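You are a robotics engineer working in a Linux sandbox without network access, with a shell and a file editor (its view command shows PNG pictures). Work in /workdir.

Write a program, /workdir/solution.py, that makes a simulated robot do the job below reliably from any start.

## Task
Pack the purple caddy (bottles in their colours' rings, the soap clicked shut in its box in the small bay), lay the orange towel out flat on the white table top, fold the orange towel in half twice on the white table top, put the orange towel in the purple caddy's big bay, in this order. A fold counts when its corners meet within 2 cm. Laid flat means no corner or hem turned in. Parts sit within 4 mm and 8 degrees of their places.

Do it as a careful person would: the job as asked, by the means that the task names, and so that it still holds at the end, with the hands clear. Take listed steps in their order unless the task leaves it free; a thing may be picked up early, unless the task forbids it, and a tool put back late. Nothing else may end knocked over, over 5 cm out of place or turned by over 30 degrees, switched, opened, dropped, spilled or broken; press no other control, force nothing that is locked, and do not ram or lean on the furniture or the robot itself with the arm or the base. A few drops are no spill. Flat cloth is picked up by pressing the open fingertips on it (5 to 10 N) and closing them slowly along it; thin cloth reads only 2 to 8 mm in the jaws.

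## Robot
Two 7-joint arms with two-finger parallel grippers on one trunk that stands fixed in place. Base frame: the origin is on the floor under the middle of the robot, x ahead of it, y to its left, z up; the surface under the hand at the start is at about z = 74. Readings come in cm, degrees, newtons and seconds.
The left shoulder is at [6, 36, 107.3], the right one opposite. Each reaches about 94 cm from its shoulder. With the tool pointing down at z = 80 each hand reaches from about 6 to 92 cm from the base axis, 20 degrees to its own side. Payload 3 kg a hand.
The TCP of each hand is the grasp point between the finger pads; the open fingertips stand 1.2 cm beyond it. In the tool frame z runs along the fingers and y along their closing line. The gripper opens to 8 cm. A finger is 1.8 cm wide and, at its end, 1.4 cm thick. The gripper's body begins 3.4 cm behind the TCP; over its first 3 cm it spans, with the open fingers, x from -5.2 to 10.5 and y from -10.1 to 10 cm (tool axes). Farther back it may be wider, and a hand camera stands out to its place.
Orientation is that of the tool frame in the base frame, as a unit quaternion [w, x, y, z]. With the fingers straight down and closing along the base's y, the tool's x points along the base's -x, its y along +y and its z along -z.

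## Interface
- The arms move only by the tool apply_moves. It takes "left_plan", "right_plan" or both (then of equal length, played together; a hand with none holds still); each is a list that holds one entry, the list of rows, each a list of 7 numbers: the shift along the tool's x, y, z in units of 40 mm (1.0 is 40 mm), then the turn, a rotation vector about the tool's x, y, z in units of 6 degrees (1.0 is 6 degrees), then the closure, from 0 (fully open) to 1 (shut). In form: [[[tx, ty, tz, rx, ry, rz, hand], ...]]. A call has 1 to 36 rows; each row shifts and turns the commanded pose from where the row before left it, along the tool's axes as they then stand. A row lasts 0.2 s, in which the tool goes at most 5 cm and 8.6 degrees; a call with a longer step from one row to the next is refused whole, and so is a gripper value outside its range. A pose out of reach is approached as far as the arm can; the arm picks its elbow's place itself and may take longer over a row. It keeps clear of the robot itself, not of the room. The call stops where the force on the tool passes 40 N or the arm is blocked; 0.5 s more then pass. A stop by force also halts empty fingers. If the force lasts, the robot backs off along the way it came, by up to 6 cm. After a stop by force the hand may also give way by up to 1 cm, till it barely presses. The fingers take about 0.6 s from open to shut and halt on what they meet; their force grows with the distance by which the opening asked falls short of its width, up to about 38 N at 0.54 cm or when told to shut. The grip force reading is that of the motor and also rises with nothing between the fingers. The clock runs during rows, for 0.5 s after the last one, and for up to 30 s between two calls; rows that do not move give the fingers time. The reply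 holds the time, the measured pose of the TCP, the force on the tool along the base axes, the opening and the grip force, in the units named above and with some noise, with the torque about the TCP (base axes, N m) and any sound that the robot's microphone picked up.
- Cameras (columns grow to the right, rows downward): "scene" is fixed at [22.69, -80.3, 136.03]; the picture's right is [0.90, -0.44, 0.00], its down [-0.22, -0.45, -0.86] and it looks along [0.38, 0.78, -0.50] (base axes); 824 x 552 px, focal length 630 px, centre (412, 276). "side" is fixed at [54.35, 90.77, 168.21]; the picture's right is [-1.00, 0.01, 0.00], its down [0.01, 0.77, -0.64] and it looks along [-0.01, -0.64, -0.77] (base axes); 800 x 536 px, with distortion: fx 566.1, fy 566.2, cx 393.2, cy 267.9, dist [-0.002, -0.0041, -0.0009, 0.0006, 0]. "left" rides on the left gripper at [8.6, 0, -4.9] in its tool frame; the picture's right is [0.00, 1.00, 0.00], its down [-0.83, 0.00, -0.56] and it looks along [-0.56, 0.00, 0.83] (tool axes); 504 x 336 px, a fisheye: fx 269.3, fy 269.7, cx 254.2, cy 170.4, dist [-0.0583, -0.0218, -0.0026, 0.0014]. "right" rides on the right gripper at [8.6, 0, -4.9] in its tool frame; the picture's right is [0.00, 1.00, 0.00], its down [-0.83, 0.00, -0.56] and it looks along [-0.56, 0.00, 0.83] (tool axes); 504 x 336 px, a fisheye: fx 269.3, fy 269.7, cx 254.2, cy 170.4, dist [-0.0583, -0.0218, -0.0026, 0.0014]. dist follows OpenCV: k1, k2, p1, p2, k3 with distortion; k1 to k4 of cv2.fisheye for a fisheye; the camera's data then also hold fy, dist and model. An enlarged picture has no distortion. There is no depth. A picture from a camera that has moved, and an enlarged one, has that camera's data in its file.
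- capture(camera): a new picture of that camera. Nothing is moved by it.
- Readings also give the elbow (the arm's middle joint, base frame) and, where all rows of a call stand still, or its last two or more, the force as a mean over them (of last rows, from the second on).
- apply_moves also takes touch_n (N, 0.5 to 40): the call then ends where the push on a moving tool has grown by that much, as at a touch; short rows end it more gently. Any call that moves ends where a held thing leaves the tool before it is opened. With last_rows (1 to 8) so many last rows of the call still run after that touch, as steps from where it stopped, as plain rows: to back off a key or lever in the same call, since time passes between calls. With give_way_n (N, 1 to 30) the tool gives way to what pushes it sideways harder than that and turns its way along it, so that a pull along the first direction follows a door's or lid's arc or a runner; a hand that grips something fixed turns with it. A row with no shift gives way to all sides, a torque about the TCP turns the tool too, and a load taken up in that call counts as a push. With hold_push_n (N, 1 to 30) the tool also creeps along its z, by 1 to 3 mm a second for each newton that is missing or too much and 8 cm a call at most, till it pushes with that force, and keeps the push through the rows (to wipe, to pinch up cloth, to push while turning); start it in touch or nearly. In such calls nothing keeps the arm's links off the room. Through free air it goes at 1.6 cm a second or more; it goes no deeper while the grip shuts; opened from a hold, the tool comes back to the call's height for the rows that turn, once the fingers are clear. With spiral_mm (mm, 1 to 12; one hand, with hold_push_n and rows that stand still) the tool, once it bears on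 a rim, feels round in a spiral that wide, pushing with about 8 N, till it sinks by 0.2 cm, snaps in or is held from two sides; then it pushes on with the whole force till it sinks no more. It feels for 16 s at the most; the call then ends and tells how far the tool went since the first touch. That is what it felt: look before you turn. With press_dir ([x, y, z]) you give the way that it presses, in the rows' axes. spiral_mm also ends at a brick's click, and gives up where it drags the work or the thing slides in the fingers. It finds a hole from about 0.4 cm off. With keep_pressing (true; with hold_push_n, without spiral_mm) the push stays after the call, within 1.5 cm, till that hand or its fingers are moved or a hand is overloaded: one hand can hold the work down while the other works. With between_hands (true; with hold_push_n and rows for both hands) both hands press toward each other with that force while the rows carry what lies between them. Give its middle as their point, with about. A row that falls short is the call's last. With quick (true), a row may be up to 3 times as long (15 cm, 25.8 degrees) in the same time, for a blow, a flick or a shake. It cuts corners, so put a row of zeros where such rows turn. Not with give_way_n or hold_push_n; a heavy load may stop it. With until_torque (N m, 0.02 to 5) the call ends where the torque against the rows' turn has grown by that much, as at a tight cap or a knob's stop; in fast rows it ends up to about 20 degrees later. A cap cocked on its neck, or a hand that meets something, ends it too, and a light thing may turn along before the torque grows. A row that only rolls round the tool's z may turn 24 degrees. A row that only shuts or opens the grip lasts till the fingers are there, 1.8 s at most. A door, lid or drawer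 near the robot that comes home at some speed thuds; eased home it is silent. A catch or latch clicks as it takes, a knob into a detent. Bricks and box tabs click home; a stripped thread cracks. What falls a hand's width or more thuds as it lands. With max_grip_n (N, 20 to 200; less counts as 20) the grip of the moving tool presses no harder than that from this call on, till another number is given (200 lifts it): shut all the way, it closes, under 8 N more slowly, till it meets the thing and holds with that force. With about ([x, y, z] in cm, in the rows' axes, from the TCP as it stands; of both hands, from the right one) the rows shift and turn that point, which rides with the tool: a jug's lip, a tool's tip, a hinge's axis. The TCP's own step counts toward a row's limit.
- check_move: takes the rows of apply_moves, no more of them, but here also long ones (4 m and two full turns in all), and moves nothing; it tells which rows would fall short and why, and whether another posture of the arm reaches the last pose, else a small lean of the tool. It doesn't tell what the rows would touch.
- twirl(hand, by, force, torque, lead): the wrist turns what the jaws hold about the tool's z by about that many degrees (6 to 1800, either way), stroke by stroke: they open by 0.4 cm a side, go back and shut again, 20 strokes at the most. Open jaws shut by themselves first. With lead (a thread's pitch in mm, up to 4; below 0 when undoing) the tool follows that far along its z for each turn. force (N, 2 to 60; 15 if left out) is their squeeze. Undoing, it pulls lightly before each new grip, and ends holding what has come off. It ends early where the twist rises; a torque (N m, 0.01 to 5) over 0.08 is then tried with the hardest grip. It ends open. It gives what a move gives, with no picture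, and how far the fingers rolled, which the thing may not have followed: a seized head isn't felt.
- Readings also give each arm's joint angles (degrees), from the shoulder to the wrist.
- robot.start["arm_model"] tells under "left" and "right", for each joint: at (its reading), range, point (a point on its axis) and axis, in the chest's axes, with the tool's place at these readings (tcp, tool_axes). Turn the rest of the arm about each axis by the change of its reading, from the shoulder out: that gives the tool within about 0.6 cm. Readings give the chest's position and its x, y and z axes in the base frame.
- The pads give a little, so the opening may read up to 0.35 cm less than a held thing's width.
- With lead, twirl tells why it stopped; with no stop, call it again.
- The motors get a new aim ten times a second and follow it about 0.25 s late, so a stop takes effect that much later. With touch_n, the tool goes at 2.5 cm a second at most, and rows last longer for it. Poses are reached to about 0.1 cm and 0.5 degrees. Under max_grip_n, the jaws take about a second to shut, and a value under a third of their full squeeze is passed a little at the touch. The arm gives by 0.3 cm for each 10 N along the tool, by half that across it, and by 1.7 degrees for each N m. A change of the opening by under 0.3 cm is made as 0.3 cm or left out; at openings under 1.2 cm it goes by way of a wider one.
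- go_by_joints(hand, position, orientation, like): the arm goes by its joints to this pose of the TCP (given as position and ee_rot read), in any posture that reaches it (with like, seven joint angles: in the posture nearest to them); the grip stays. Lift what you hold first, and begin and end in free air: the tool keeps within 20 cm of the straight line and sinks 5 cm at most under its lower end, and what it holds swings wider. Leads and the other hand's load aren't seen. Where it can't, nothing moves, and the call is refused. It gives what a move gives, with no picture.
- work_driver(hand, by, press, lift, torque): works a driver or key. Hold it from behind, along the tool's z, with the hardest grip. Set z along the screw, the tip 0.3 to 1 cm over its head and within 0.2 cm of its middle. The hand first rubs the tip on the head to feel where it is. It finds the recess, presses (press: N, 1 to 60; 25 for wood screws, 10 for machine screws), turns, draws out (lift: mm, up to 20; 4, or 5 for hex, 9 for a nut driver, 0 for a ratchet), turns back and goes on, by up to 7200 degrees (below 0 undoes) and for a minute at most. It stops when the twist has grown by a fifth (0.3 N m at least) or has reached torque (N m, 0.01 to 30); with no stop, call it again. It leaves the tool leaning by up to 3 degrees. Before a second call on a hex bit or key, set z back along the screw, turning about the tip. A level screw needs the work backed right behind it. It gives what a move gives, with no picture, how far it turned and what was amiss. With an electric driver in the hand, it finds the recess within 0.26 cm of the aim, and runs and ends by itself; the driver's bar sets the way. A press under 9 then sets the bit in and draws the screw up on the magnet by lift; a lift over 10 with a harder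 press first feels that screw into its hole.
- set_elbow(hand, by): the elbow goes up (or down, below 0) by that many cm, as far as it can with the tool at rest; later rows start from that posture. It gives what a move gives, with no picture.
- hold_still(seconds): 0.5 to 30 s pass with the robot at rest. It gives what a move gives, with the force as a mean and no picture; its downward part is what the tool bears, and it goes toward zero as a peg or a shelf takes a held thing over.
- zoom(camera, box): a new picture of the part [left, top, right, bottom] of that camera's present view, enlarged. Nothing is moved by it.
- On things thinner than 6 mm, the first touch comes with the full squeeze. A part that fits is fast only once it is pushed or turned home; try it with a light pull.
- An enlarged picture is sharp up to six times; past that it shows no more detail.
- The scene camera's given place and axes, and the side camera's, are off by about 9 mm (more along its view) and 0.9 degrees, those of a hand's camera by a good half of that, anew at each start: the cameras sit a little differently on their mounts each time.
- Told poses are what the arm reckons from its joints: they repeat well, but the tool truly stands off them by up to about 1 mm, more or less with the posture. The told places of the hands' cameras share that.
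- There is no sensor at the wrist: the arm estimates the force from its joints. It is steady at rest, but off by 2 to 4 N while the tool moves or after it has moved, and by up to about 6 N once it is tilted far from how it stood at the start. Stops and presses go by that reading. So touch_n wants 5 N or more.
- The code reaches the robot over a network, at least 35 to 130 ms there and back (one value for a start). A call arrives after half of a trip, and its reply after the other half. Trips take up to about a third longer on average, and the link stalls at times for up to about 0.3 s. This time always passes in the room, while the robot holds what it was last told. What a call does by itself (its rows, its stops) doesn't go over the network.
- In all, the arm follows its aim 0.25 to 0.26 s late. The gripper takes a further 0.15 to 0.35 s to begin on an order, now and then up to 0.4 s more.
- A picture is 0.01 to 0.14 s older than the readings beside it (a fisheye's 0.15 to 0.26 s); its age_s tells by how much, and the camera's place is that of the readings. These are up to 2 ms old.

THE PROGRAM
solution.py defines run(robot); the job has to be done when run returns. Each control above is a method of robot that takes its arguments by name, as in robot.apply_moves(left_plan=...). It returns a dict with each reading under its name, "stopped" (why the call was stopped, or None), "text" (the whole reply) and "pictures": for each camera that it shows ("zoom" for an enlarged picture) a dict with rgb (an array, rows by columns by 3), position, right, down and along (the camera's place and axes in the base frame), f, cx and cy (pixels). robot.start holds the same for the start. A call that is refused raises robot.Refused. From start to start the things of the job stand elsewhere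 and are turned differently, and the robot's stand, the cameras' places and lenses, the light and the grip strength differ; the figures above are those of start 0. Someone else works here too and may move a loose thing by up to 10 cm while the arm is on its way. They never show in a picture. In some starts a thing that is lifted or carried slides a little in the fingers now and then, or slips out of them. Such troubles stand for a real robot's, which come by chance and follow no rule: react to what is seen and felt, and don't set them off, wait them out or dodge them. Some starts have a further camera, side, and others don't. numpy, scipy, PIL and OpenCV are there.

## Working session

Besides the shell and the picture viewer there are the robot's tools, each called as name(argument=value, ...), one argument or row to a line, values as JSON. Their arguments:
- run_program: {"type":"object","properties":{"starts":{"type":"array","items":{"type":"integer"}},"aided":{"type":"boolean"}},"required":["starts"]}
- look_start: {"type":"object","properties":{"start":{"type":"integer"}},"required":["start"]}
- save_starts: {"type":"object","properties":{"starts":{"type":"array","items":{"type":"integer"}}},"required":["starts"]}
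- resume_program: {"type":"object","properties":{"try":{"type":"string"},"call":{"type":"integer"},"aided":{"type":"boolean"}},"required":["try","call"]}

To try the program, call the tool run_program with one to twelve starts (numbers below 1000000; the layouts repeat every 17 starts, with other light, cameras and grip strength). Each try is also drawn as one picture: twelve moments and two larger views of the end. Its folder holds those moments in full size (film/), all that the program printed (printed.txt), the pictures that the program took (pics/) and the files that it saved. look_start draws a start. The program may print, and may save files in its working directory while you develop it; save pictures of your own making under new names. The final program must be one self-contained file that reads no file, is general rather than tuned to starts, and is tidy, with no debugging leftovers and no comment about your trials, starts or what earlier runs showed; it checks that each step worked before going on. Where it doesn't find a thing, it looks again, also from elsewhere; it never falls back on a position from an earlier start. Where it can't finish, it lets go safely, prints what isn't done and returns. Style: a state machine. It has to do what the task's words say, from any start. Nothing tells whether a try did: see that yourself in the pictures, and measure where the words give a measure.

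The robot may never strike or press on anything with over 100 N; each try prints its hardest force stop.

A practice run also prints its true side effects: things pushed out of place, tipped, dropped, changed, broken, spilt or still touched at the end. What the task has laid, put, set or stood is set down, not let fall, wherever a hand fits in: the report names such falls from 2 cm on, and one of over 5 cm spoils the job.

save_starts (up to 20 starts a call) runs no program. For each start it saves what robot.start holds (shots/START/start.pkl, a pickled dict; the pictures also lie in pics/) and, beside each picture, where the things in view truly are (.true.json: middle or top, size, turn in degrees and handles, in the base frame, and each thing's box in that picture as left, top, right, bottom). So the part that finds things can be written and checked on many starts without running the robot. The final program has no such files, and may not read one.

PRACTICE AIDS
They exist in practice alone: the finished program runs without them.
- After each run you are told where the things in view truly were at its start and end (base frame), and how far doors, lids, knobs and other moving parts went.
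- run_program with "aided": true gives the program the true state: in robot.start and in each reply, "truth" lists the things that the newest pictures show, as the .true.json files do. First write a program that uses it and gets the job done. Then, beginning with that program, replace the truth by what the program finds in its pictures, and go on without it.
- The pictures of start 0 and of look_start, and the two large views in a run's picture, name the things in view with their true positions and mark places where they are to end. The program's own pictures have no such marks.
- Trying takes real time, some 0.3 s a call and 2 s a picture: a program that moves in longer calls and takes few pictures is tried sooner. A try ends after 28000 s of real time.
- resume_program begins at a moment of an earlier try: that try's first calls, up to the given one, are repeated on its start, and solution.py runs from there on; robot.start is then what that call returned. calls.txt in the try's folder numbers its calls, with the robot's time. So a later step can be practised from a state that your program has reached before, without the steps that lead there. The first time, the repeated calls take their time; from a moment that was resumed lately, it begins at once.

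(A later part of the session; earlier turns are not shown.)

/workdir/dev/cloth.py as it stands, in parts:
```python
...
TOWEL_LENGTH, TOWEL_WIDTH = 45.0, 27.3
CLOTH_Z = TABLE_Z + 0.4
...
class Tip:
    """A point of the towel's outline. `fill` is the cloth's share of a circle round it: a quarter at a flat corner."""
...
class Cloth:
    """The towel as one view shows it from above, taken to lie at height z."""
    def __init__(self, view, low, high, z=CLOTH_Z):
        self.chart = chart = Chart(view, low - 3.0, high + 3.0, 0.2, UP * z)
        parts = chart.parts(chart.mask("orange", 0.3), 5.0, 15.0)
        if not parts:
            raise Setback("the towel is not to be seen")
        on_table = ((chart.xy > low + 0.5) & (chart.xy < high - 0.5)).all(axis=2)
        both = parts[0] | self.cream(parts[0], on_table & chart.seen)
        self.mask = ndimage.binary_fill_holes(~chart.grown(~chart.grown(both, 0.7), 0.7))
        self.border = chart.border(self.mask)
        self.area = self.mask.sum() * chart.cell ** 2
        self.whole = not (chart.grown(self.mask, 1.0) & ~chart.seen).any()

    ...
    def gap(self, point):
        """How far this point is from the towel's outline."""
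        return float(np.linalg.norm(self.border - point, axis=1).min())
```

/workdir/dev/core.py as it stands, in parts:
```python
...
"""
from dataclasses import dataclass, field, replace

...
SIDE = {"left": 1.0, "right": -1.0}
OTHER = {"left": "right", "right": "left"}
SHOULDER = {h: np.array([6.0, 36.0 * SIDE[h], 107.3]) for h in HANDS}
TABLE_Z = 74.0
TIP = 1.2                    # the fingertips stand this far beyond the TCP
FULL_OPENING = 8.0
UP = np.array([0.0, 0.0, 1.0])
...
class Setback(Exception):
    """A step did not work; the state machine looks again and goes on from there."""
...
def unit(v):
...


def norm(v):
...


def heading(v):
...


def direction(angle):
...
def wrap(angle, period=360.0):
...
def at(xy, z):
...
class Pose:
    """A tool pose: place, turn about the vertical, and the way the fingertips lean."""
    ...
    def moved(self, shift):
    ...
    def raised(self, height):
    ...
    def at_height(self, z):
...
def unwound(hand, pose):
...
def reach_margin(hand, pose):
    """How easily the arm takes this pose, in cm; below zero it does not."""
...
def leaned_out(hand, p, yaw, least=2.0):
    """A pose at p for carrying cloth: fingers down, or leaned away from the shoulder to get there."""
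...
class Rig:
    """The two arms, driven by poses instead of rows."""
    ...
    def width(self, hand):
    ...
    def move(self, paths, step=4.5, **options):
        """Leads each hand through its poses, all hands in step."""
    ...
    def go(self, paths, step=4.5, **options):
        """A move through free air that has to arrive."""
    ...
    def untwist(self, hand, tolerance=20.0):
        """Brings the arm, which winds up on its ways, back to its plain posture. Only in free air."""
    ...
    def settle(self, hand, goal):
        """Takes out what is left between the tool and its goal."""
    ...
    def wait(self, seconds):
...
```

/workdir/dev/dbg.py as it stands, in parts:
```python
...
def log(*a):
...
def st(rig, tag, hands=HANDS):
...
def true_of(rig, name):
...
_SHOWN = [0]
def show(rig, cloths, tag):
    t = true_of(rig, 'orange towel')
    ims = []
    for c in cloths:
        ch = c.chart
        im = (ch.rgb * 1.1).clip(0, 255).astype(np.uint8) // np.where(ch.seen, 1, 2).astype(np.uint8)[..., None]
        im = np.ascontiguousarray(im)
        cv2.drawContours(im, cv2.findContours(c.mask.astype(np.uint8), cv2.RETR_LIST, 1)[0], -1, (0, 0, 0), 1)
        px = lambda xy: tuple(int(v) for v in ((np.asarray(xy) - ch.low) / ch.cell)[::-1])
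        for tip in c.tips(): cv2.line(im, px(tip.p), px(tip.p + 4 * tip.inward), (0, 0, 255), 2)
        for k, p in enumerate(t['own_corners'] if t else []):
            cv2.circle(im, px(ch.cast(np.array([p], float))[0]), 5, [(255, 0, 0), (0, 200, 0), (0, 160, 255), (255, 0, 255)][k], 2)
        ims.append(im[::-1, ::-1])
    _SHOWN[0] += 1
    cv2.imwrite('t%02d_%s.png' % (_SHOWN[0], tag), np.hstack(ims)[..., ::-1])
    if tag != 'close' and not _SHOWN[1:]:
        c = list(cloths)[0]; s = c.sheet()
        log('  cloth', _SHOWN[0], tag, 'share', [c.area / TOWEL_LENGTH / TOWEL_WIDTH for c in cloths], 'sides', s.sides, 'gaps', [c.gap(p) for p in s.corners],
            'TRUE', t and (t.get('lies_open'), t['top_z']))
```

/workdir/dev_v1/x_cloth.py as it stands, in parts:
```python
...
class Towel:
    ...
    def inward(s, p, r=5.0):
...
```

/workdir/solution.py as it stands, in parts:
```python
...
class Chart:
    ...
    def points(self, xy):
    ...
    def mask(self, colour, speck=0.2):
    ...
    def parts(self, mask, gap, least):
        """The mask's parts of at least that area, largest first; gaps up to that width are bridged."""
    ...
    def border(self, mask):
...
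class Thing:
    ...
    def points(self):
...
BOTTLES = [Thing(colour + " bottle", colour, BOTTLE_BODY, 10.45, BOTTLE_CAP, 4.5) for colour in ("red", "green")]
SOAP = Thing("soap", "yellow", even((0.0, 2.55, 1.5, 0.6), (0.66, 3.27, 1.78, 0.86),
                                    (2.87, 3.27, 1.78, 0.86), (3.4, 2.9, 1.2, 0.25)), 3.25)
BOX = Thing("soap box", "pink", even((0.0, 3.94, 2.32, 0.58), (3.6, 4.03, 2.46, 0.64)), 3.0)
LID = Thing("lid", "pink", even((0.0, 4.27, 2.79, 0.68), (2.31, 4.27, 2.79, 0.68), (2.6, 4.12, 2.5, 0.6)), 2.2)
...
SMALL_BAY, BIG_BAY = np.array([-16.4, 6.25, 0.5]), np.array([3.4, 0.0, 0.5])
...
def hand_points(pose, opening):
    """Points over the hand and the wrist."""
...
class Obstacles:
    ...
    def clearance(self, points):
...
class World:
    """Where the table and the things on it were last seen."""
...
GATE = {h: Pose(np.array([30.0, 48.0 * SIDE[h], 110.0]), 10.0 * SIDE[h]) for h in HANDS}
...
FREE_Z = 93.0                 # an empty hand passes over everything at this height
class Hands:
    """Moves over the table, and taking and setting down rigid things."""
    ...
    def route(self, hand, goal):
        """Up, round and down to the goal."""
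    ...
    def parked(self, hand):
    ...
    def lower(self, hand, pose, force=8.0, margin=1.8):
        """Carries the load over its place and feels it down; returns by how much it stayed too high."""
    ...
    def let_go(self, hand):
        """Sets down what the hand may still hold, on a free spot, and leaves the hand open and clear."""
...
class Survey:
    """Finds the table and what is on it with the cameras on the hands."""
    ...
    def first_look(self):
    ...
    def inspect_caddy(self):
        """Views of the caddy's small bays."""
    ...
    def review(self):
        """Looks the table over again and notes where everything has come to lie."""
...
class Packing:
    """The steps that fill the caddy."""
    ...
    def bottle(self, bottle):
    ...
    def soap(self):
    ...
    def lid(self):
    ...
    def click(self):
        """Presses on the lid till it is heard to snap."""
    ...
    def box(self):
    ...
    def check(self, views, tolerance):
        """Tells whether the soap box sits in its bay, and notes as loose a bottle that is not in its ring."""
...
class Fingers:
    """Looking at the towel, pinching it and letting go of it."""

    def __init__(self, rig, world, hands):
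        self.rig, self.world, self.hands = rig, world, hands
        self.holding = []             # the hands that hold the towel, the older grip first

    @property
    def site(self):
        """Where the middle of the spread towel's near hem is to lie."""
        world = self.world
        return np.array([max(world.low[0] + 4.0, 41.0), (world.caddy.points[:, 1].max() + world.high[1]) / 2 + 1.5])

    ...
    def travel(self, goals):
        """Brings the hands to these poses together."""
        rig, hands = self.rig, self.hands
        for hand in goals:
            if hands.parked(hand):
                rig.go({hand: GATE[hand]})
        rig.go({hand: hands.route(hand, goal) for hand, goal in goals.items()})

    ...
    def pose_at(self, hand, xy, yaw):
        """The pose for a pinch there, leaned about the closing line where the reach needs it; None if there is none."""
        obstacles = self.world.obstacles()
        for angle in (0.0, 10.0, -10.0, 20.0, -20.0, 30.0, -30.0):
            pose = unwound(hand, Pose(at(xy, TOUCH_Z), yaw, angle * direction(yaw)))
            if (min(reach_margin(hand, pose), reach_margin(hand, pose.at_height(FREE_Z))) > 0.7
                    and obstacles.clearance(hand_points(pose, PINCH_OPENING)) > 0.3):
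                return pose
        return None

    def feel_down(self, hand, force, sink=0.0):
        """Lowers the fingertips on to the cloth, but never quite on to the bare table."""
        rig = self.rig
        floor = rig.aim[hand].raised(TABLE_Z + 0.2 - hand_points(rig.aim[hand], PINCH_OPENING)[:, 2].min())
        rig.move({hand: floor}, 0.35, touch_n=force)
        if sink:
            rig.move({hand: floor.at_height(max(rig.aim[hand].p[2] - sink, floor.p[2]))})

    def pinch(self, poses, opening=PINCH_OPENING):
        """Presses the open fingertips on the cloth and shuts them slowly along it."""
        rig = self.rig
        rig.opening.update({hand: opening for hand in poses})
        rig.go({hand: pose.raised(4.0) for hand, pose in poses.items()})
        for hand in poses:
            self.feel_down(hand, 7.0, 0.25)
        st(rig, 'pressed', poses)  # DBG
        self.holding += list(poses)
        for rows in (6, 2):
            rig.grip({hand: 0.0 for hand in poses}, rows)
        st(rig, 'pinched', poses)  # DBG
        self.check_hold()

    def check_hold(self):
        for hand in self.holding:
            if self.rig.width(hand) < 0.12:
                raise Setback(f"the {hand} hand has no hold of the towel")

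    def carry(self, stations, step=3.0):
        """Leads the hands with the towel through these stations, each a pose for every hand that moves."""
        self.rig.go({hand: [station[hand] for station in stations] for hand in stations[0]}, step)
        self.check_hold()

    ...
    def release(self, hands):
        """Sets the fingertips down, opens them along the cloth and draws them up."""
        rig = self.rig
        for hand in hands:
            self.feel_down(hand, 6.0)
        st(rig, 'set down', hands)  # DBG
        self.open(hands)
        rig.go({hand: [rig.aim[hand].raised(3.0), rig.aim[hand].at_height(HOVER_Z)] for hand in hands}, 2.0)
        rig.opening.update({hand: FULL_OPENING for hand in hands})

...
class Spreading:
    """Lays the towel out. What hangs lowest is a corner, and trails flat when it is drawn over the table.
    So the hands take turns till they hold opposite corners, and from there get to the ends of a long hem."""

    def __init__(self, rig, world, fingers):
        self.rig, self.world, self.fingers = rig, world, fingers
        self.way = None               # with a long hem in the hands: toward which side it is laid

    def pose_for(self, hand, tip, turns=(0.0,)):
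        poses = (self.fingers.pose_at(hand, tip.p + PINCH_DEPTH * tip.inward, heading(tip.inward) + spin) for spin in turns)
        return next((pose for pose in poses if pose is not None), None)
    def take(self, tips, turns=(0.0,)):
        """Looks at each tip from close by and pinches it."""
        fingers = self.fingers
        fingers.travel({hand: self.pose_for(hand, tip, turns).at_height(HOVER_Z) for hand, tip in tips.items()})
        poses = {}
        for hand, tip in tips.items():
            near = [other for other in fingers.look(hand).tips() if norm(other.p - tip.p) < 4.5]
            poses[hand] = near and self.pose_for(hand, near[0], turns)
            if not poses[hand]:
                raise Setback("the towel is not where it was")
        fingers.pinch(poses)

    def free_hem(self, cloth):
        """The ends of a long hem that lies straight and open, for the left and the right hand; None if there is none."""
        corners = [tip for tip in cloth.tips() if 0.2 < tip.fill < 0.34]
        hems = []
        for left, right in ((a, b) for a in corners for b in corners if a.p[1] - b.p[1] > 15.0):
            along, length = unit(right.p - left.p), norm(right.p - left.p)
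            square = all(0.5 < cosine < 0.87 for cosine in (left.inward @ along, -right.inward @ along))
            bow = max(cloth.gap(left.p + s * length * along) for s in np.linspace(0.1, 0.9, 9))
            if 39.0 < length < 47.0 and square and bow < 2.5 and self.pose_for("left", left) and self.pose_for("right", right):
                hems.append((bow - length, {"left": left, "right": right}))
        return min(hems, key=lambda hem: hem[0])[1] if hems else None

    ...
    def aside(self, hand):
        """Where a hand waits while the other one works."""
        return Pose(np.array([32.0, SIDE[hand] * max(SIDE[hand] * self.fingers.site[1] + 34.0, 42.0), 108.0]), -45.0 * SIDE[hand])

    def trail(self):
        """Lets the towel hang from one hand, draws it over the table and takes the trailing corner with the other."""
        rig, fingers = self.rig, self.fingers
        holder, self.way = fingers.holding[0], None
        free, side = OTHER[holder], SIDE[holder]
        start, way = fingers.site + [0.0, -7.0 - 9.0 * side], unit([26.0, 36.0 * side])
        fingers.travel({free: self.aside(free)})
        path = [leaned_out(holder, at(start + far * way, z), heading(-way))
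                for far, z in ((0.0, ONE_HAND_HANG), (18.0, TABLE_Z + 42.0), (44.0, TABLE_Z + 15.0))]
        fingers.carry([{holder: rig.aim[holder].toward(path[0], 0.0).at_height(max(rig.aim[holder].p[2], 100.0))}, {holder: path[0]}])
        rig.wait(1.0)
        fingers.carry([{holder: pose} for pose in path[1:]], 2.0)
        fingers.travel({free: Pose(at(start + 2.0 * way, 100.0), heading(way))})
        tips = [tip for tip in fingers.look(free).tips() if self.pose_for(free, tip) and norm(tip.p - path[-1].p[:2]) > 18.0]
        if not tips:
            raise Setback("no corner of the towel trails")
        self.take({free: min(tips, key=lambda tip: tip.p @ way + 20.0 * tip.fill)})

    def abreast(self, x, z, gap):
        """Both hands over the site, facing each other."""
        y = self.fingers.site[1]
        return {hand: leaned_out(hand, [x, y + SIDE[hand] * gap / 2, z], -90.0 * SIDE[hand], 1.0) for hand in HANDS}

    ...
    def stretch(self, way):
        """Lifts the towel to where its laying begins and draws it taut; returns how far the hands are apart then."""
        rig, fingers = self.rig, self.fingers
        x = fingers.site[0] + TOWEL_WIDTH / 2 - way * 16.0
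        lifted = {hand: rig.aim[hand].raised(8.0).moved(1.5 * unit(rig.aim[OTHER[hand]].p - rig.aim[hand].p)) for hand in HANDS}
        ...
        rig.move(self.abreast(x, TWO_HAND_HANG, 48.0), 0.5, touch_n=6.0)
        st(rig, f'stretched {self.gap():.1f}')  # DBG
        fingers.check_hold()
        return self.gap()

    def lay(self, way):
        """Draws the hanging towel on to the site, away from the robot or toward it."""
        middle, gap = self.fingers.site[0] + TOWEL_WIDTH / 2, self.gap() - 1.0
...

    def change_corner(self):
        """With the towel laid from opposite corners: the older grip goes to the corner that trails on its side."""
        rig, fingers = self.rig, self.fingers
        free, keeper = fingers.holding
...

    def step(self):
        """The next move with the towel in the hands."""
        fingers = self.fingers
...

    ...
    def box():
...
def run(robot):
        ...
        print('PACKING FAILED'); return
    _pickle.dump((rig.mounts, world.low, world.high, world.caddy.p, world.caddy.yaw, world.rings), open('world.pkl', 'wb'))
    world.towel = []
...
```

```bash
cd /workdir; python3 - <<'EOF'
import re
p='dev/cloth.py'; s=open(p).read()
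s=s.replace('''        self.area = self.mask.sum() * chart.cell ** 2
''','''        self.share = self.mask.sum() * chart.cell ** 2 / (TOWEL_LENGTH * TOWEL_WIDTH)
''')
s+='''
    def lies_as(self, width, length, short, over, blunt):
        """Whether the towel fills a rectangle of this size: its sides no more than so much short or over,
        and no corner more than so much blunt."""
        sheet = self.sheet()
        excess = sheet.sides - [width, length, width, length]
        return (self.whole and (excess > -np.array(short * 2)).all() and (excess < over * 2).all()
                and max(self.gap(corner) for corner in sheet.corners) < blunt)
'''
open(p,'w').write(s)
p='dev/dbg.py'; s=open(p).read()
s=s[:s.index("    if tag != 'close' and not _SHOWN[1:]:")]
s+='''    if tag == 'over':
        c = list(cloths)[0]; s = c.sheet()
        log('  cloth', _SHOWN[0], 'share', c.share, 'whole', c.whole, 'sides', s.sides, 'gaps', [c.gap(p) for p in s.corners], 'corners', s.corners,
            'TRUE', t and (t.get('lies_open'), t['top_z'], t['own_corners']))
def true_corners(rig, tag):
    t = true_of(rig, 'orange towel')
    if t: log('   TRUE', tag, t['own_corners'], t.get('lies_open'), t['top_z'])
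'''
open(p,'w').write(s)
EOF
cat > dev/towel.py <<'EOF'


# ----------------------------------------------------------- handling cloth

PINCH_OPENING = 6.5
TOUCH_Z = CLOTH_Z + TIP       # the TCP's height with the fingertips on one layer
HOVER_Z = 89.0


class Fingers:
    """Looking at the towel, pinching it and letting go of it."""

    def __init__(self, rig, world, hands):
        self.rig, self.world, self.hands = rig, world, hands
        self.holding = []             # the hands that hold the towel, the older grip first

    @property
    def site(self):
        """Where the middle of the spread towel's near hem is to lie."""
        world = self.world
        return np.array([max(world.low[0] + 4.0, 41.0), (world.caddy.points[:, 1].max() + world.high[1]) / 2 + 1.0])

    def lookout(self, hand, place=None):
        """A pose from which the hand's camera has this place, or its side of the site, right under it."""
        place = self.site + [TOWEL_WIDTH / 2, 18.0 * SIDE[hand]] if place is None else place
        pose = Pose(at(place, 118.0), 0.0, np.array([-17.0, 0.0]))
        return pose.moved(unit(at(SHOULDER[hand] - pose.p, 0.0)) * max(3.0 - reach_margin(hand, pose), 0.0))

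    def aside(self, hand):
        """Where a hand waits while the other one works."""
        return Pose(np.array([32.0, SIDE[hand] * max(SIDE[hand] * self.site[1] + 34.0, 42.0), 108.0]), -45.0 * SIDE[hand])

    def travel(self, goals):
        """Brings the hands to these poses together."""
        rig, hands = self.rig, self.hands
        for hand in goals:
            if hands.parked(hand):
                rig.go({hand: GATE[hand]})
        rig.go({hand: hands.route(hand, goal) for hand, goal in goals.items()})
        for hand in goals:
            rig.untwist(hand, 15.0)

    def look(self, hand, z=CLOTH_Z):
        cloth = Cloth(self.rig.look(hand), self.world.low, self.world.high, z)
        show(self.rig, [cloth], 'over' if self.rig.aim[hand].p[2] > 110 else 'close')  # DBG
        return cloth

    def overview(self, z=CLOTH_Z):
        """The towel from above: from over the site, or else from over the caddy."""
        for goals in ({hand: self.lookout(hand) for hand in HANDS}, {"right": self.lookout("right", self.world.caddy.p)}):
            self.travel(goals)
            cloths = [cloth for cloth in (self.look(hand, z) for hand in goals) if cloth.share > 0.0]
            if any(cloth.whole for cloth in cloths):
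                break
        if not cloths:
            raise Setback("the towel is not to be seen")
        return max(cloths, key=lambda cloth: (cloth.whole, -norm(cloth.chart.view.p[:2] - cloth.border.mean(axis=0))))

    def pose_at(self, hand, xy, yaw, opening=PINCH_OPENING):
        """The pose for a pinch there, leaned about the closing line where the reach needs it; None if there is none."""
        obstacles = self.world.obstacles()
        for angle in (0.0, 10.0, -10.0, 20.0, -20.0, 30.0, -30.0):
            pose = unwound(hand, Pose(at(xy, TOUCH_Z), yaw, angle * direction(yaw)))
            if (min(reach_margin(hand, pose), reach_margin(hand, pose.at_height(FREE_Z))) > 0.7
                    and obstacles.clearance(hand_points(pose, opening)) > 0.3):
                return pose
        return None

    def feel_down(self, hand, force, sink=0.0):
        """Lowers the fingertips on to the cloth, but never quite on to the bare table."""
        rig = self.rig
        floor = rig.aim[hand].raised(TABLE_Z + 0.2 - hand_points(rig.aim[hand], rig.opening[hand])[:, 2].min())
        rig.move({hand: floor}, 0.35, touch_n=force)
        if sink:
            rig.move({hand: floor.at_height(max(rig.aim[hand].p[2] - sink, floor.p[2]))})

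    def press(self, poses, opening, sink):
        rig = self.rig
        rig.opening.update({hand: opening for hand in poses})
        rig.go({hand: pose.raised(4.0) for hand, pose in poses.items()})
        for hand in poses:
            self.feel_down(hand, 7.0, sink)
        st(rig, 'pressed', poses)  # DBG

    def pinch(self, poses, opening=PINCH_OPENING):
        """Presses the open fingertips on the cloth and shuts them slowly along it."""
        self.press(poses, opening, 0.25)
        self.holding += list(poses)
        for rows in (6, 2):
            self.rig.grip({hand: 0.0 for hand in poses}, rows)
        st(self.rig, 'pinched', poses)  # DBG
        self.check_hold()

    def check_hold(self):
        for hand in self.holding:
            if self.rig.width(hand) < 0.12:
                raise Setback(f"the {hand} hand has no hold of the towel")

    def carry(self, stations, step=3.0):
        """Leads the hands with the towel through these stations, each a pose for every hand that moves."""
        self.rig.go({hand: [station[hand] for station in stations] for hand in stations[0]}, step)
        self.check_hold()

    def open(self, hands, opening=PINCH_OPENING, rows=4):
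        self.rig.grip({hand: opening for hand in hands}, rows)
        self.rig.grip({hand: opening for hand in hands})
        self.holding = [hand for hand in self.holding if hand not in hands]

    def lift_off(self, hands):
        rig = self.rig
        rig.go({hand: [rig.aim[hand].raised(3.0), rig.aim[hand].at_height(FREE_Z)] for hand in hands}, 2.0)
        rig.opening.update({hand: FULL_OPENING for hand in hands})

    def release(self, hands):
        """Sets the fingertips down, opens them along the cloth and draws them up."""
        for hand in hands:
            self.feel_down(hand, 6.0)
        st(self.rig, 'set down', hands)  # DBG
        self.open(hands)
        self.lift_off(hands)

    def forget_lost(self):
        """Opens and lifts the hands that have no hold."""
        rig = self.rig
        for hand in HANDS:
            if hand not in self.holding or rig.width(hand) < 0.12:
                self.holding = [other for other in self.holding if other != hand]
                rig.go({hand: rig.aim[hand].at_height(max(rig.aim[hand].p[2], FREE_Z))})
                self.open([hand], FULL_OPENING, 1)


PINCH_DEPTH = 4.0             # how far in from a tip the fingers take it
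HEM_GAPS = (33.0, 41.0)       # so far apart are hands that hold the ends of a long hem
DIAGONAL_GAP = 45.5           # and from this far they hold opposite corners
TWO_HAND_HANG, ONE_HAND_HANG = 110.0, 126.0      # heights at which the towel hangs free
LONGEST_TRAIL = 44.0


class Spreading:
    """Lays the towel out. What hangs lowest is a corner, and trails flat when it is drawn over the table.
    So the hands take turns till they hold opposite corners, and from there get to the ends of a long hem."""

    def __init__(self, rig, world, fingers):
        self.rig, self.world, self.fingers = rig, world, fingers
        self.way = None               # with a long hem in the hands: toward which side it is laid
        self.trail_length = LONGEST_TRAIL

    def pose_for(self, hand, tip, turns=(0.0,)):
        poses = (self.fingers.pose_at(hand, tip.p + PINCH_DEPTH * tip.inward, heading(tip.inward) + spin) for spin in turns)
        return next((pose for pose in poses if pose is not None), None)

    def sight(self, hand, tip):
        """The tip as the hand sees it from close by."""
        near = [other for other in self.fingers.look(hand).tips() if norm(other.p - tip.p) < 4.5]
        if not near:
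            raise Setback("the towel is not where it was")
        return near[0]

    def take(self, tips, turns=(0.0,)):
        """Looks at each tip from close by and pinches it."""
        self.fingers.travel({hand: self.pose_for(hand, tip, turns).at_height(FREE_Z) for hand, tip in tips.items()})
        poses = {hand: self.pose_for(hand, self.sight(hand, tip), turns) or self.pose_for(hand, tip, turns)
                 for hand, tip in tips.items()}
        self.trail_length = LONGEST_TRAIL
        self.fingers.pinch(poses)

    def free_hem(self, cloth):
        """The ends of a long hem that lies straight and open, for the left and the right hand; None if there is none."""
        corners = [tip for tip in cloth.tips() if 0.2 < tip.fill < 0.34]
        hems = []
        for left, right in ((a, b) for a in corners for b in corners if a.p[1] - b.p[1] > 15.0):
            along, length = unit(right.p - left.p), norm(right.p - left.p)
            square = all(0.4 < cosine < 0.92 for cosine in (left.inward @ along, -right.inward @ along))
            bow = max(cloth.gap(left.p + s * length * along) for s in np.linspace(0.1, 0.9, 9))
            if 39.0 < length < 47.0 and square and bow < 4.0 and self.pose_for("left", left) and self.pose_for("right", right):
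                hems.append((bow - length, {"left": left, "right": right}))
        return min(hems, key=lambda hem: hem[0])[1] if hems else None

    def begin(self, cloth):
        """Takes a long hem if the towel lies nearly open, or else its sharpest tip, or else its middle."""
        fingers, hem = self.fingers, self.free_hem(cloth) if cloth.share > 0.7 else None
        log('   tips', [(tip.p, tip.fill) for tip in cloth.tips()], 'hem', hem and [t.p for t in hem.values()])  # DBG
        if hem is not None:
            self.way = -np.sign(hem["left"].inward[0] + hem["right"].inward[0])
            return self.take(hem)
        turns, middle = (0.0, 180.0), cloth.border.mean(axis=0)
        options = [(hand, tip) for tip in cloth.tips() for hand in HANDS if self.pose_for(hand, tip, turns)]
        if options:
            hand, tip = min(options, key=lambda option: option[1].fill - 0.01 * norm(option[1].p - middle)
                            + 0.001 * abs(norm(option[1].p - SHOULDER[option[0]][:2]) - 55.0))
            fingers.travel({OTHER[hand]: fingers.aside(OTHER[hand])})
            return self.take({hand: tip}, turns)
        for xy in sorted(cloth.chart.xy[cloth.mask][::97], key=lambda xy: norm(xy - middle)):
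            for hand, yaw in ((hand, yaw) for hand in HANDS for yaw in (90.0, -90.0, 0.0)):
                pose = fingers.pose_at(hand, xy, yaw)
                if pose is not None:
                    fingers.travel({OTHER[hand]: fingers.aside(OTHER[hand])})
                    fingers.travel({hand: pose.at_height(FREE_Z)})
                    return fingers.pinch({hand: pose})
        raise Setback("the towel can't be reached")

    def trail(self):
        """Lets the towel hang from one hand, draws it over the table and takes the trailing corner with the other."""
        rig, fingers, length = self.rig, self.fingers, self.trail_length
        holder, self.way = fingers.holding[0], None
        free, side = OTHER[holder], SIDE[holder]
        start, way = fingers.site + [0.0, -7.0 - 9.0 * side], unit([26.0, 36.0 * side])
        fingers.travel({free: fingers.aside(free)})
        path = [leaned_out(holder, at(start + far * way, z), heading(-way)) for far, z in
                ((0.0, ONE_HAND_HANG), (0.4 * length, TABLE_Z + 0.95 * length), (length, TABLE_Z + 0.34 * length))]
        fingers.carry([{holder: rig.aim[holder].at_height(max(rig.aim[holder].p[2], 104.0))}, {holder: path[0]}])
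        rig.untwist(holder, 15.0)
        rig.wait(1.0)
        fingers.carry([{holder: pose} for pose in path[1:]], 2.0)
        fingers.travel({free: Pose(at(start - 2.0 * way, 100.0), heading(way))})
        tips = sorted(fingers.look(free).tips(), key=lambda tip: tip.p @ way + 20.0 * tip.fill)
        spans = [(path[-1].p[:2] - tip.p) @ way for tip in tips]
        log('   trailing', length, [(tip.p, tip.fill) for tip in tips], spans)  # DBG
        for tip, span in zip(tips, spans):
            if span > max(17.0, spans[0] - 5.0) and self.pose_for(free, tip):
                return self.take({free: tip})
        self.trail_length = np.clip(spans[0] + 6.0 if tips else length - 8.0, 24.0, LONGEST_TRAIL)
        if self.trail_length > length - 2.0:
            fingers.release([holder])
            raise Setback("no corner of the towel trails")

    def abreast(self, x, z, gap):
        """Both hands over the site, facing each other."""
        y = self.fingers.site[1]
        return {hand: leaned_out(hand, [x, y + SIDE[hand] * gap / 2, z], -90.0 * SIDE[hand], 1.0) for hand in HANDS}

    def gap(self):
        return norm(self.rig.aim["left"].p - self.rig.aim["right"].p)

    def stretch(self, way):
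        """Lifts the towel to where its laying begins and draws it taut; returns how far the hands are apart then."""
        rig, fingers = self.rig, self.fingers
        x = fingers.site[0] + TOWEL_WIDTH / 2 - way * 16.0
        lifted = {hand: rig.aim[hand].raised(8.0).moved(1.5 * unit(rig.aim[OTHER[hand]].p - rig.aim[hand].p)) for hand in HANDS}
        fingers.carry([lifted, self.abreast(x, TWO_HAND_HANG, np.clip(self.gap() - 5.0, 20.0, 32.0))])
        for hand in HANDS:
            rig.untwist(hand, 12.0)
        rig.move(self.abreast(x, TWO_HAND_HANG, DIAGONAL_GAP + 1.5), 0.5, touch_n=6.0)
        st(rig, f'stretched {self.gap():.1f}')  # DBG
        fingers.check_hold()
        return self.gap()

    def lay(self, way):
        """Draws the hanging towel on to the site, away from the robot or toward it."""
        middle, gap = self.fingers.site[0] + TOWEL_WIDTH / 2, min(self.gap() - 1.0, 44.0)
        self.fingers.carry([self.abreast(middle + way * far, TABLE_Z + height, gap)
                            for far, height in ((-18.5, 28.0), (-11.5, 23.0), (6.5, 4.6), (10.5, 3.1))], 2.0)
        st(self.rig, 'laid')  # DBG

    def change_corner(self):
        """With the towel laid from opposite corners: the older grip goes to the corner that trails on its side."""
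        rig, fingers = self.rig, self.fingers
        free, keeper = fingers.holding
        fingers.release([free])
        fingers.travel({free: fingers.lookout(free)})
        kept = rig.aim[keeper].p[:2]
        tips = [tip for tip in fingers.look(free).tips() if tip.p[0] < kept[0] - 10.0 and self.pose_for(free, tip)]
        log('   trailing', [(tip.p, tip.fill, norm(tip.p - kept)) for tip in tips])  # DBG
        tips = [tip for tip in tips if 31.0 < norm(tip.p - kept) < 46.0 and tip.fill < 0.37]
        if tips:
            self.take({free: tips[0]})
            self.way = -1.0

    def step(self):
        """The next move with the towel in the hands."""
        fingers = self.fingers
        if len(fingers.holding) == 1:
            return self.trail()
        gap = self.stretch(self.way or 1.0)
        if self.way is not None and HEM_GAPS[0] < gap < HEM_GAPS[1]:
            self.lay(self.way)
            fingers.release(HANDS)
        elif self.way is None and gap >= DIAGONAL_GAP:
            self.lay(1.0)
            self.change_corner()
        else:
            fingers.open(fingers.holding[:1], FULL_OPENING, 1)

    def draw_hem(self, corners, way, x):
        """Presses a fingertip on each end of the far or the near hem and draws it taut, to lie along this x."""
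        rig, fingers, inset = self.rig, self.fingers, 2.5
        goals = self.abreast(x - way * inset, TOUCH_Z, TOWEL_LENGTH - 2.0 * inset + 0.6)
        guesses = {hand: Tip(corner, unit([-way, -SIDE[hand]]), 0.25) for hand, corner in corners.items()}

        def over(hand, tip):
            pose = leaned_out(hand, at(tip.p + inset * np.sqrt(2.0) * tip.inward, TOUCH_Z), goals[hand].yaw, 1.0)
            return replace(pose, lean=max(pose.lean, goals[hand].lean, key=norm))
        fingers.travel({hand: over(hand, tip).at_height(HOVER_Z) for hand, tip in guesses.items()})
        fingers.press({hand: over(hand, self.sight(hand, tip)) for hand, tip in guesses.items()}, 0.0, 0.1)
        rig.move({hand: replace(rig.aim[hand], p=at(goals[hand].p, rig.aim[hand].p[2])) for hand in HANDS}, 0.7)
        st(rig, 'drawn')  # DBG
        fingers.lift_off(HANDS)

    def smooth(self, sheet):
        """Draws the waves out of the open towel, by its far hem and then by its near hem, and leaves it on the site."""
        site = self.fingers.site[0]
        near = max(site + 1.5, max(sheet.near(hand)[0] for hand in HANDS)) + 1.0
        if near < site + 6.0:
            self.draw_hem({hand: sheet.far(hand) for hand in HANDS}, 1.0, near + TOWEL_WIDTH)
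        self.draw_hem({hand: sheet.near(hand) + [1.5, 0.0] for hand in HANDS}, -1.0, site)


HEM_GRIP = 2.5                                 # how far in from a hem it is pinched for a fold
FLAP = HEM_GRIP + PINCH_OPENING / 2            # it comes to lie this far beyond the fingers
PINCH_DRAG = 2.7                               # the pinch draws the whole towel this far along
INNER_GAIN = 1.0                               # the second fold pushes the inner layer out by twice this


class Folding:
    """Folds the flat towel, far hem on to near hem and then left end on to right end, and puts it in the caddy."""

    def __init__(self, rig, world, fingers):
        self.rig, self.world, self.fingers = rig, world, fingers

    def sight(self, hand, guess, outwards, z):
        """The corner near this place as the hand sees it from close by."""
        corner = self.fingers.look(hand, z).corner(guess, np.array(outwards))
        log('   corner', hand, guess, corner)  # DBG
        true_corners(self.rig, '')  # DBG
        if corner is None or norm(corner - guess) > 3.0:
            raise Setback("the towel is not where it was")
        return corner

    def fold(self, way, corners, inset, shift, z, height):
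        """Turns a hem over along `way`. For each hand, `corners` gives the corner that it takes, the one that this
        is to meet and the side that they are on; `inset` is how far from that side it pinches."""
        rig, fingers = self.rig, self.fingers

        def grip(hand, corner):
            side = corners[hand][2]
            pose = fingers.pose_at(hand, corner + HEM_GRIP * way - inset * side, heading(-side))
            if pose is None:
                raise Setback("the towel's hem is out of reach")
            return pose

        def arc(shares, meets):
            ends = {hand: at(meets[hand] - FLAP * way - inset * side + shift, z + 2.0 * (z - TABLE_Z) + 1.6)
                    for hand, (_, _, side) in corners.items()}
            return [{hand: start.moved((ends[hand] - start.p) * (1.0 - np.cos(np.pi * s)) / 2 + UP * height * np.sin(np.pi * s))
                     for hand, start in starts.items()} for s in shares]
        fingers.travel({hand: grip(hand, corner).at_height(HOVER_Z) for hand, (corner, _, _) in corners.items()})
        fingers.pinch({hand: grip(hand, self.sight(hand, corner, (-way, side), z)) for hand, (corner, _, side) in corners.items()})
        starts = {hand: rig.aim[hand] for hand in corners}
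        meets = {hand: meet - PINCH_DRAG * way for hand, (_, meet, _) in corners.items()}
        fingers.carry(arc(np.linspace(0.1, 0.5, 5), meets), 2.0)
        meets = {hand: self.sight(hand, meets[hand], (way, side), z) for hand, (_, _, side) in corners.items()}
        stations = arc(np.linspace(0.6, 1.0, 5), meets)
        fingers.carry(stations, 2.0)
        for hand, pose in stations[-1].items():
            rig.settle(hand, pose)
        st(rig, 'turned over', corners)  # DBG
        fingers.open(corners, 2.8, 1)
        rig.go({hand: [rig.aim[hand].moved(at(far * way, rise)) for far, rise in ((3.0, 1.0), (7.0, 3.0))] for hand in corners}, 1.0)
        fingers.lift_off(corners)

    def first(self, sheet):
        corners = {hand: (sheet.far(hand), sheet.near(hand), SIDE[hand] * sheet.left) for hand in HANDS}
        self.fold(-sheet.ahead, corners, 3.0, -INNER_GAIN * sheet.left, CLOTH_Z, 6.0)

    def second(self, sheet):
        self.fingers.travel({"right": self.fingers.aside("right")})
        corners = {"left": (sheet.near("left"), sheet.near("right"), -sheet.ahead)}
        self.fold(-sheet.left, corners, TOWEL_WIDTH / 4, INNER_GAIN * sheet.left, CLOTH_Z + 0.35, 12.0)

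    def stow(self, sheet):
        """Pinches the folded towel across its middle and lays it lengthways in the big bay, its open corners first."""
        rig, fingers, caddy = self.rig, self.fingers, self.world.caddy
        hand, bay, yaw = "right", caddy.place(BIG_BAY)[:2], wrap(caddy.yaw, 180.0)
        pose = fingers.pose_at(hand, sheet.centre, heading(sheet.left), FULL_OPENING)
        if pose is None:
            raise Setback("the folded towel is out of reach")
        fingers.travel({"left": fingers.aside("left")})
        fingers.travel({hand: pose.at_height(FREE_Z)})
        if fingers.look(hand, CLOTH_Z + 1.0).gap(sheet.near("right")) > 2.5:
            raise Setback("the towel is not where it was")
        fingers.pinch({hand: pose}, FULL_OPENING)
        path = [leaned_out(hand, at(bay + along * direction(yaw) + across * direction(yaw + 90.0), TABLE_Z + z), yaw, 1.0)
                for along, across, z in ((-1.5, 17.0, 18.0), (-1.5, 5.5, 18.0), (-1.5, 5.5, 11.0), (-1.0, 4.0, 9.0),
                                         (0.0, 1.5, 6.5), (1.0, 0.0, 3.5))]
        fingers.carry([{hand: station} for station in [rig.aim[hand].at_height(87.0)] + path[:2]], 1.5)
        st(rig, 'over the bay', [hand])  # DBG
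        fingers.carry([{hand: station} for station in path[2:-1]], 1.0)
        rig.move({hand: path[-1]}, 0.4, touch_n=6.0)
        st(rig, 'in the bay', [hand])  # DBG
        fingers.open([hand], FULL_OPENING, 3)
        fingers.lift_off([hand])
EOF
python3 - <<'EOF'
p='/workdir/dev/cloth.py'; s=open(p).read()
s=s.replace('''        parts = chart.parts(chart.mask("orange", 0.3), 5.0, 15.0)
        if not parts:
            raise Setback("the towel is not to be seen")
        on_table''','''        parts = chart.parts(chart.mask("orange", 0.3), 5.0, 15.0) + [np.zeros_like(chart.seen)]
        on_table''')
s=s.replace('''        self.border = chart.border(self.mask)
''','''        self.border = chart.border(self.mask) if self.mask.any() else np.zeros((0, 2))
''')
s=s.replace('''return float(np.linalg.norm(self.border - point, axis=1).min())''','''return float(np.linalg.norm(self.border - point, axis=1).min(initial=np.inf))''')
open(p,'w').write(s)
EOF
cat > dev/job.py <<'EOF'


# -------------------------------------------------------- the state machine

class State(Enum):
    """Each state has its method in Job, which does the step, checks it and returns the next state."""
    LOOK_ROUND = auto()
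    PACK_BOTTLE = auto()
    PACK_SOAP = auto()
    PUT_LID_ON = auto()
    CLICK_LID = auto()
    PACK_BOX = auto()
    CHECK_CADDY = auto()
    REVIEW_TABLE = auto()
    JUDGE_TOWEL = auto()
    SPREAD = auto()
    SMOOTH = auto()
    FOLD = auto()
    STOW = auto()
    CHECK_BAY = auto()
    REGAIN_TOWEL = auto()
    GIVE_UP = auto()
    FINISH = auto()


MOST_SETBACKS, MOST_STEPS = 20, 140
BOX_TOLERANCES = (0.28, 0.35, 0.45)          # for the first setting down of the soap box, the second, and later ones


class Job:
    def __init__(self, robot):
        self.rig, self.world = Rig(robot), World()
        self.hands = Hands(self.rig, self.world)
        self.survey = Survey(self.rig, self.world, self.hands)
        self.packing = Packing(self.rig, self.world, self.hands)
        self.fingers = Fingers(self.rig, self.world, self.hands)
        self.spreading = Spreading(self.rig, self.world, self.fingers)
        self.folding = Folding(self.rig, self.world, self.fingers)
        self.surveyed = self.clicked = self.packed = self.stowed = False
        self.box_tries = self.smoothings = self.folds = 0
        self.cloth = None

    def run(self):
        state, setbacks = State.LOOK_ROUND, 0
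        for _ in range(MOST_STEPS):
            log('STATE', state.name, self.rig.state['time_s'])  # DBG
            try:
                state = getattr(self, state.name.lower())()
            except (Setback, self.rig.robot.Refused) as setback:
                print(f"{state.name}: {setback}")
                st(self.rig, 'SETBACK ' + str(setback))  # DBG
                setbacks += 1
                state = self.after_setback(state)
            if state is State.FINISH or setbacks > MOST_SETBACKS:
                break
        self.finish()

    def after_setback(self, state):
        if not self.surveyed:
            return State.LOOK_ROUND
        if not self.packed:
            return State.REVIEW_TABLE
        self.resume_spreading = state is State.SPREAD
        return State.REGAIN_TOWEL

    def look_round(self):
        self.survey.first_look()
        self.surveyed = True
        return self.next_to_pack()

    def next_to_pack(self):
        loose = self.world.loose
        steps = ((State.PACK_BOTTLE, any(bottle.name in loose for bottle in BOTTLES)), (State.PACK_SOAP, SOAP.name in loose),
                 (State.PUT_LID_ON, LID.name in loose), (State.CLICK_LID, not self.clicked), (State.PACK_BOX, BOX.name in loose))
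        return next((state for state, due in steps if due), State.CHECK_CADDY)

    def pack_bottle(self):
        self.packing.bottle(next(bottle for bottle in BOTTLES if bottle.name in self.world.loose))
        return self.next_to_pack()

    def pack_soap(self):
        self.packing.soap()
        return self.next_to_pack()

    def put_lid_on(self):
        self.packing.lid()
        return self.next_to_pack()

    def click_lid(self):
        self.packing.click()
        self.clicked = True
        return self.next_to_pack()

    def pack_box(self):
        self.packing.box()
        self.box_tries += 1
        return State.CHECK_CADDY

    def check_caddy(self):
        tolerance = BOX_TOLERANCES[min(self.box_tries, len(BOX_TOLERANCES)) - 1]
        if not self.packing.check(self.survey.inspect_caddy(), tolerance):
            return State.PACK_BOX
        self.packed, self.world.towel = True, []
        log('PACKED')  # DBG
        _pickle.dump((self.rig.mounts, self.world.low, self.world.high, self.world.caddy.p, self.world.caddy.yaw, self.world.rings), open('world.pkl', 'wb'))  # DBG
        return State.JUDGE_TOWEL

    def review_table(self):
        for hand in HANDS:
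            self.hands.let_go(hand)
        self.survey.review()
        return self.next_to_pack()

    def judge_towel(self):
        """Looks at how the towel lies, which is the check of the step before, and goes on from there."""
        cloth = self.cloth = self.fingers.overview(CLOTH_Z + 0.5 * self.folds)
        if self.folds == 2 and cloth.lies_as(TOWEL_WIDTH / 2, TOWEL_LENGTH / 2, [3.0, 3.0], [3.0, 3.0], 3.0):
            return State.STOW
        if self.folds == 1 and cloth.lies_as(TOWEL_WIDTH / 2, TOWEL_LENGTH, [3.0, 3.0], [3.0, 3.0], 3.0):
            return State.FOLD
        self.folds = 0
        if cloth.share > 0.95 and cloth.lies_as(TOWEL_WIDTH, TOWEL_LENGTH, [1.2, 1.2], [2.0, 2.0], 1.3) and self.smoothings:
            return State.FOLD
        if cloth.share > 0.75 and cloth.lies_as(TOWEL_WIDTH, TOWEL_LENGTH, [8.0, 8.0], [3.0, 3.0], 3.0) and self.smoothings < 3:
            return State.SMOOTH
        self.smoothings = 0
        return State.SPREAD

    def spread(self):
        if self.fingers.holding:
            self.spreading.step()
        else:
            self.spreading.begin(self.cloth)
        return State.SPREAD if self.fingers.holding else State.JUDGE_TOWEL

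    def smooth(self):
        self.smoothings += 1
        self.spreading.smooth(self.cloth.sheet())
        return State.JUDGE_TOWEL

    def fold(self):
        (self.folding.second if self.folds else self.folding.first)(self.cloth.sheet())
        self.folds += 1
        return State.JUDGE_TOWEL

    def stow(self):
        self.folding.stow(self.cloth.sheet())
        return State.CHECK_BAY

    def check_bay(self):
        bay = self.world.caddy.place(BIG_BAY)
        self.fingers.travel({"right": self.fingers.lookout("right", bay)})
        cloth = self.fingers.look("right", CLOTH_Z + 1.5)
        self.stowed = True
        return State.FINISH

    def regain_towel(self):
        fingers = self.fingers
        fingers.forget_lost()
        if fingers.holding and not self.resume_spreading:
            fingers.release(list(fingers.holding))
        return State.SPREAD if fingers.holding else State.JUDGE_TOWEL

    def finish(self):
        print("done" if self.stowed else "not done")


def run(robot):
    Job(robot).run()
EOF
sed -i 's/^from dataclasses import dataclass, field, replace$/from dataclasses import dataclass, field, replace\nfrom enum import Enum, auto/' dev/core.py
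cat build.sh; cat lib.py; cat /tmp/t9.py; ./build.sh core view things plan world hands survey packing cloth towel dbg job; python3 -m pyflakes solution.py 2>&1 | head
```

```text
#!/bin/bash
# usage: build.sh part...   (development build with logging)
cd /workdir; f=""; for p in "$@"; do f="$f dev/$p.py"; done
cat $f > solution.py && python3 -m py_compile solution.py && wc -l solution.py
import json, glob, pickle, numpy as np
from PIL import Image
def load(*parts):
    g = {'__name__': 'lib'}
    exec(compile(''.join(open(f'/workdir/dev/{p}.py').read() for p in parts), 'all', 'exec'), g)
    return g
def pic(path):
    p = json.load(open(path[:-4] + '.json')); p['rgb'] = np.array(Image.open(path).convert('RGB')); return p
def things(i):
    T = {}
    for f in glob.glob(f'/workdir/shots/{i}/pics/*.true.json'):
        for t in json.load(open(f))['things']: T[t['name']] = t
    return T
import sys,re,glob,os,json,time; sys.path.insert(0,'/workdir')
from lib import *
g=load('core','view','things','plan','world','hands','survey','packing','cloth','towel','dbg'); globals().update(g)
LAY=[(58,-20),(58,-40),(53,-35),(73,-45),(58,-40),(58,-40),(68,-30),(63,-25),(63,-35),(58,-25),(48,-50),(53,-35),(63,-35),(58,-40),(53,-30),(48,-40),(53,-35)]
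os.chdir('/tmp'); g['_LOG']=sys.stdout
for i in range(17):
    d=[d for d in sorted(glob.glob('/workdir/runs/03[5-8]_start*')) if int(d.split('start')[1])==i][-1]; L=open(d+'/log.txt').read()
    W=World(); C=np.array(LAY[i]); W.caddy=CADDY.standing([*C,74],0.); W.rings=dict(red=RING_PLACES[0],green=RING_PLACES[1])
    W.packed={b.name:b for b in BOTTLES+[BOX_IN_BAY]}; W.low=C+[-24.5,-13.5]; W.high=C+[45,78.5]
    cs=[]
    for f in sorted(glob.glob(d+'/pics/0[01]*_[lr]*.png'))[2:]:
        h='left' if 'left' in f else 'right'
        m=np.array(eval(re.search(r'mount %s (\[.*?\])'%h,L).group(1)))
        try: cs.append(Cloth(View(pic(f),m,8.0),W.low,W.high))
        except Setback: pass
    c=max(cs,key=lambda c:(c.whole,-norm(c.chart.view.p[:2]-c.border.mean(0))))
    F=Fingers(None,W,None); S=Spreading(None,W,F); g['log']=lambda *a: None
    t=time.time(); p=S.best_pair(c); T=np.array(things(i)['orange towel']['own_corners'])[:,:2]
    print(i,[round(reach_margin(h,F.lookout(h)),1) for h in HANDS],[np.round(q.lean).tolist() for q in S.between(F.site[0]+24,77,36).values()], p and [(np.round(t.p-C,1).tolist(),round(t.fill,2),round(float(np.linalg.norm(T-t.p,axis=1).min()),1),np.round(S.pose_for(h,t).lean).tolist()) for h,t in p.items()],round(time.time()-t,2))
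2231 solution.py
python3.13: No module named pyflakes
```

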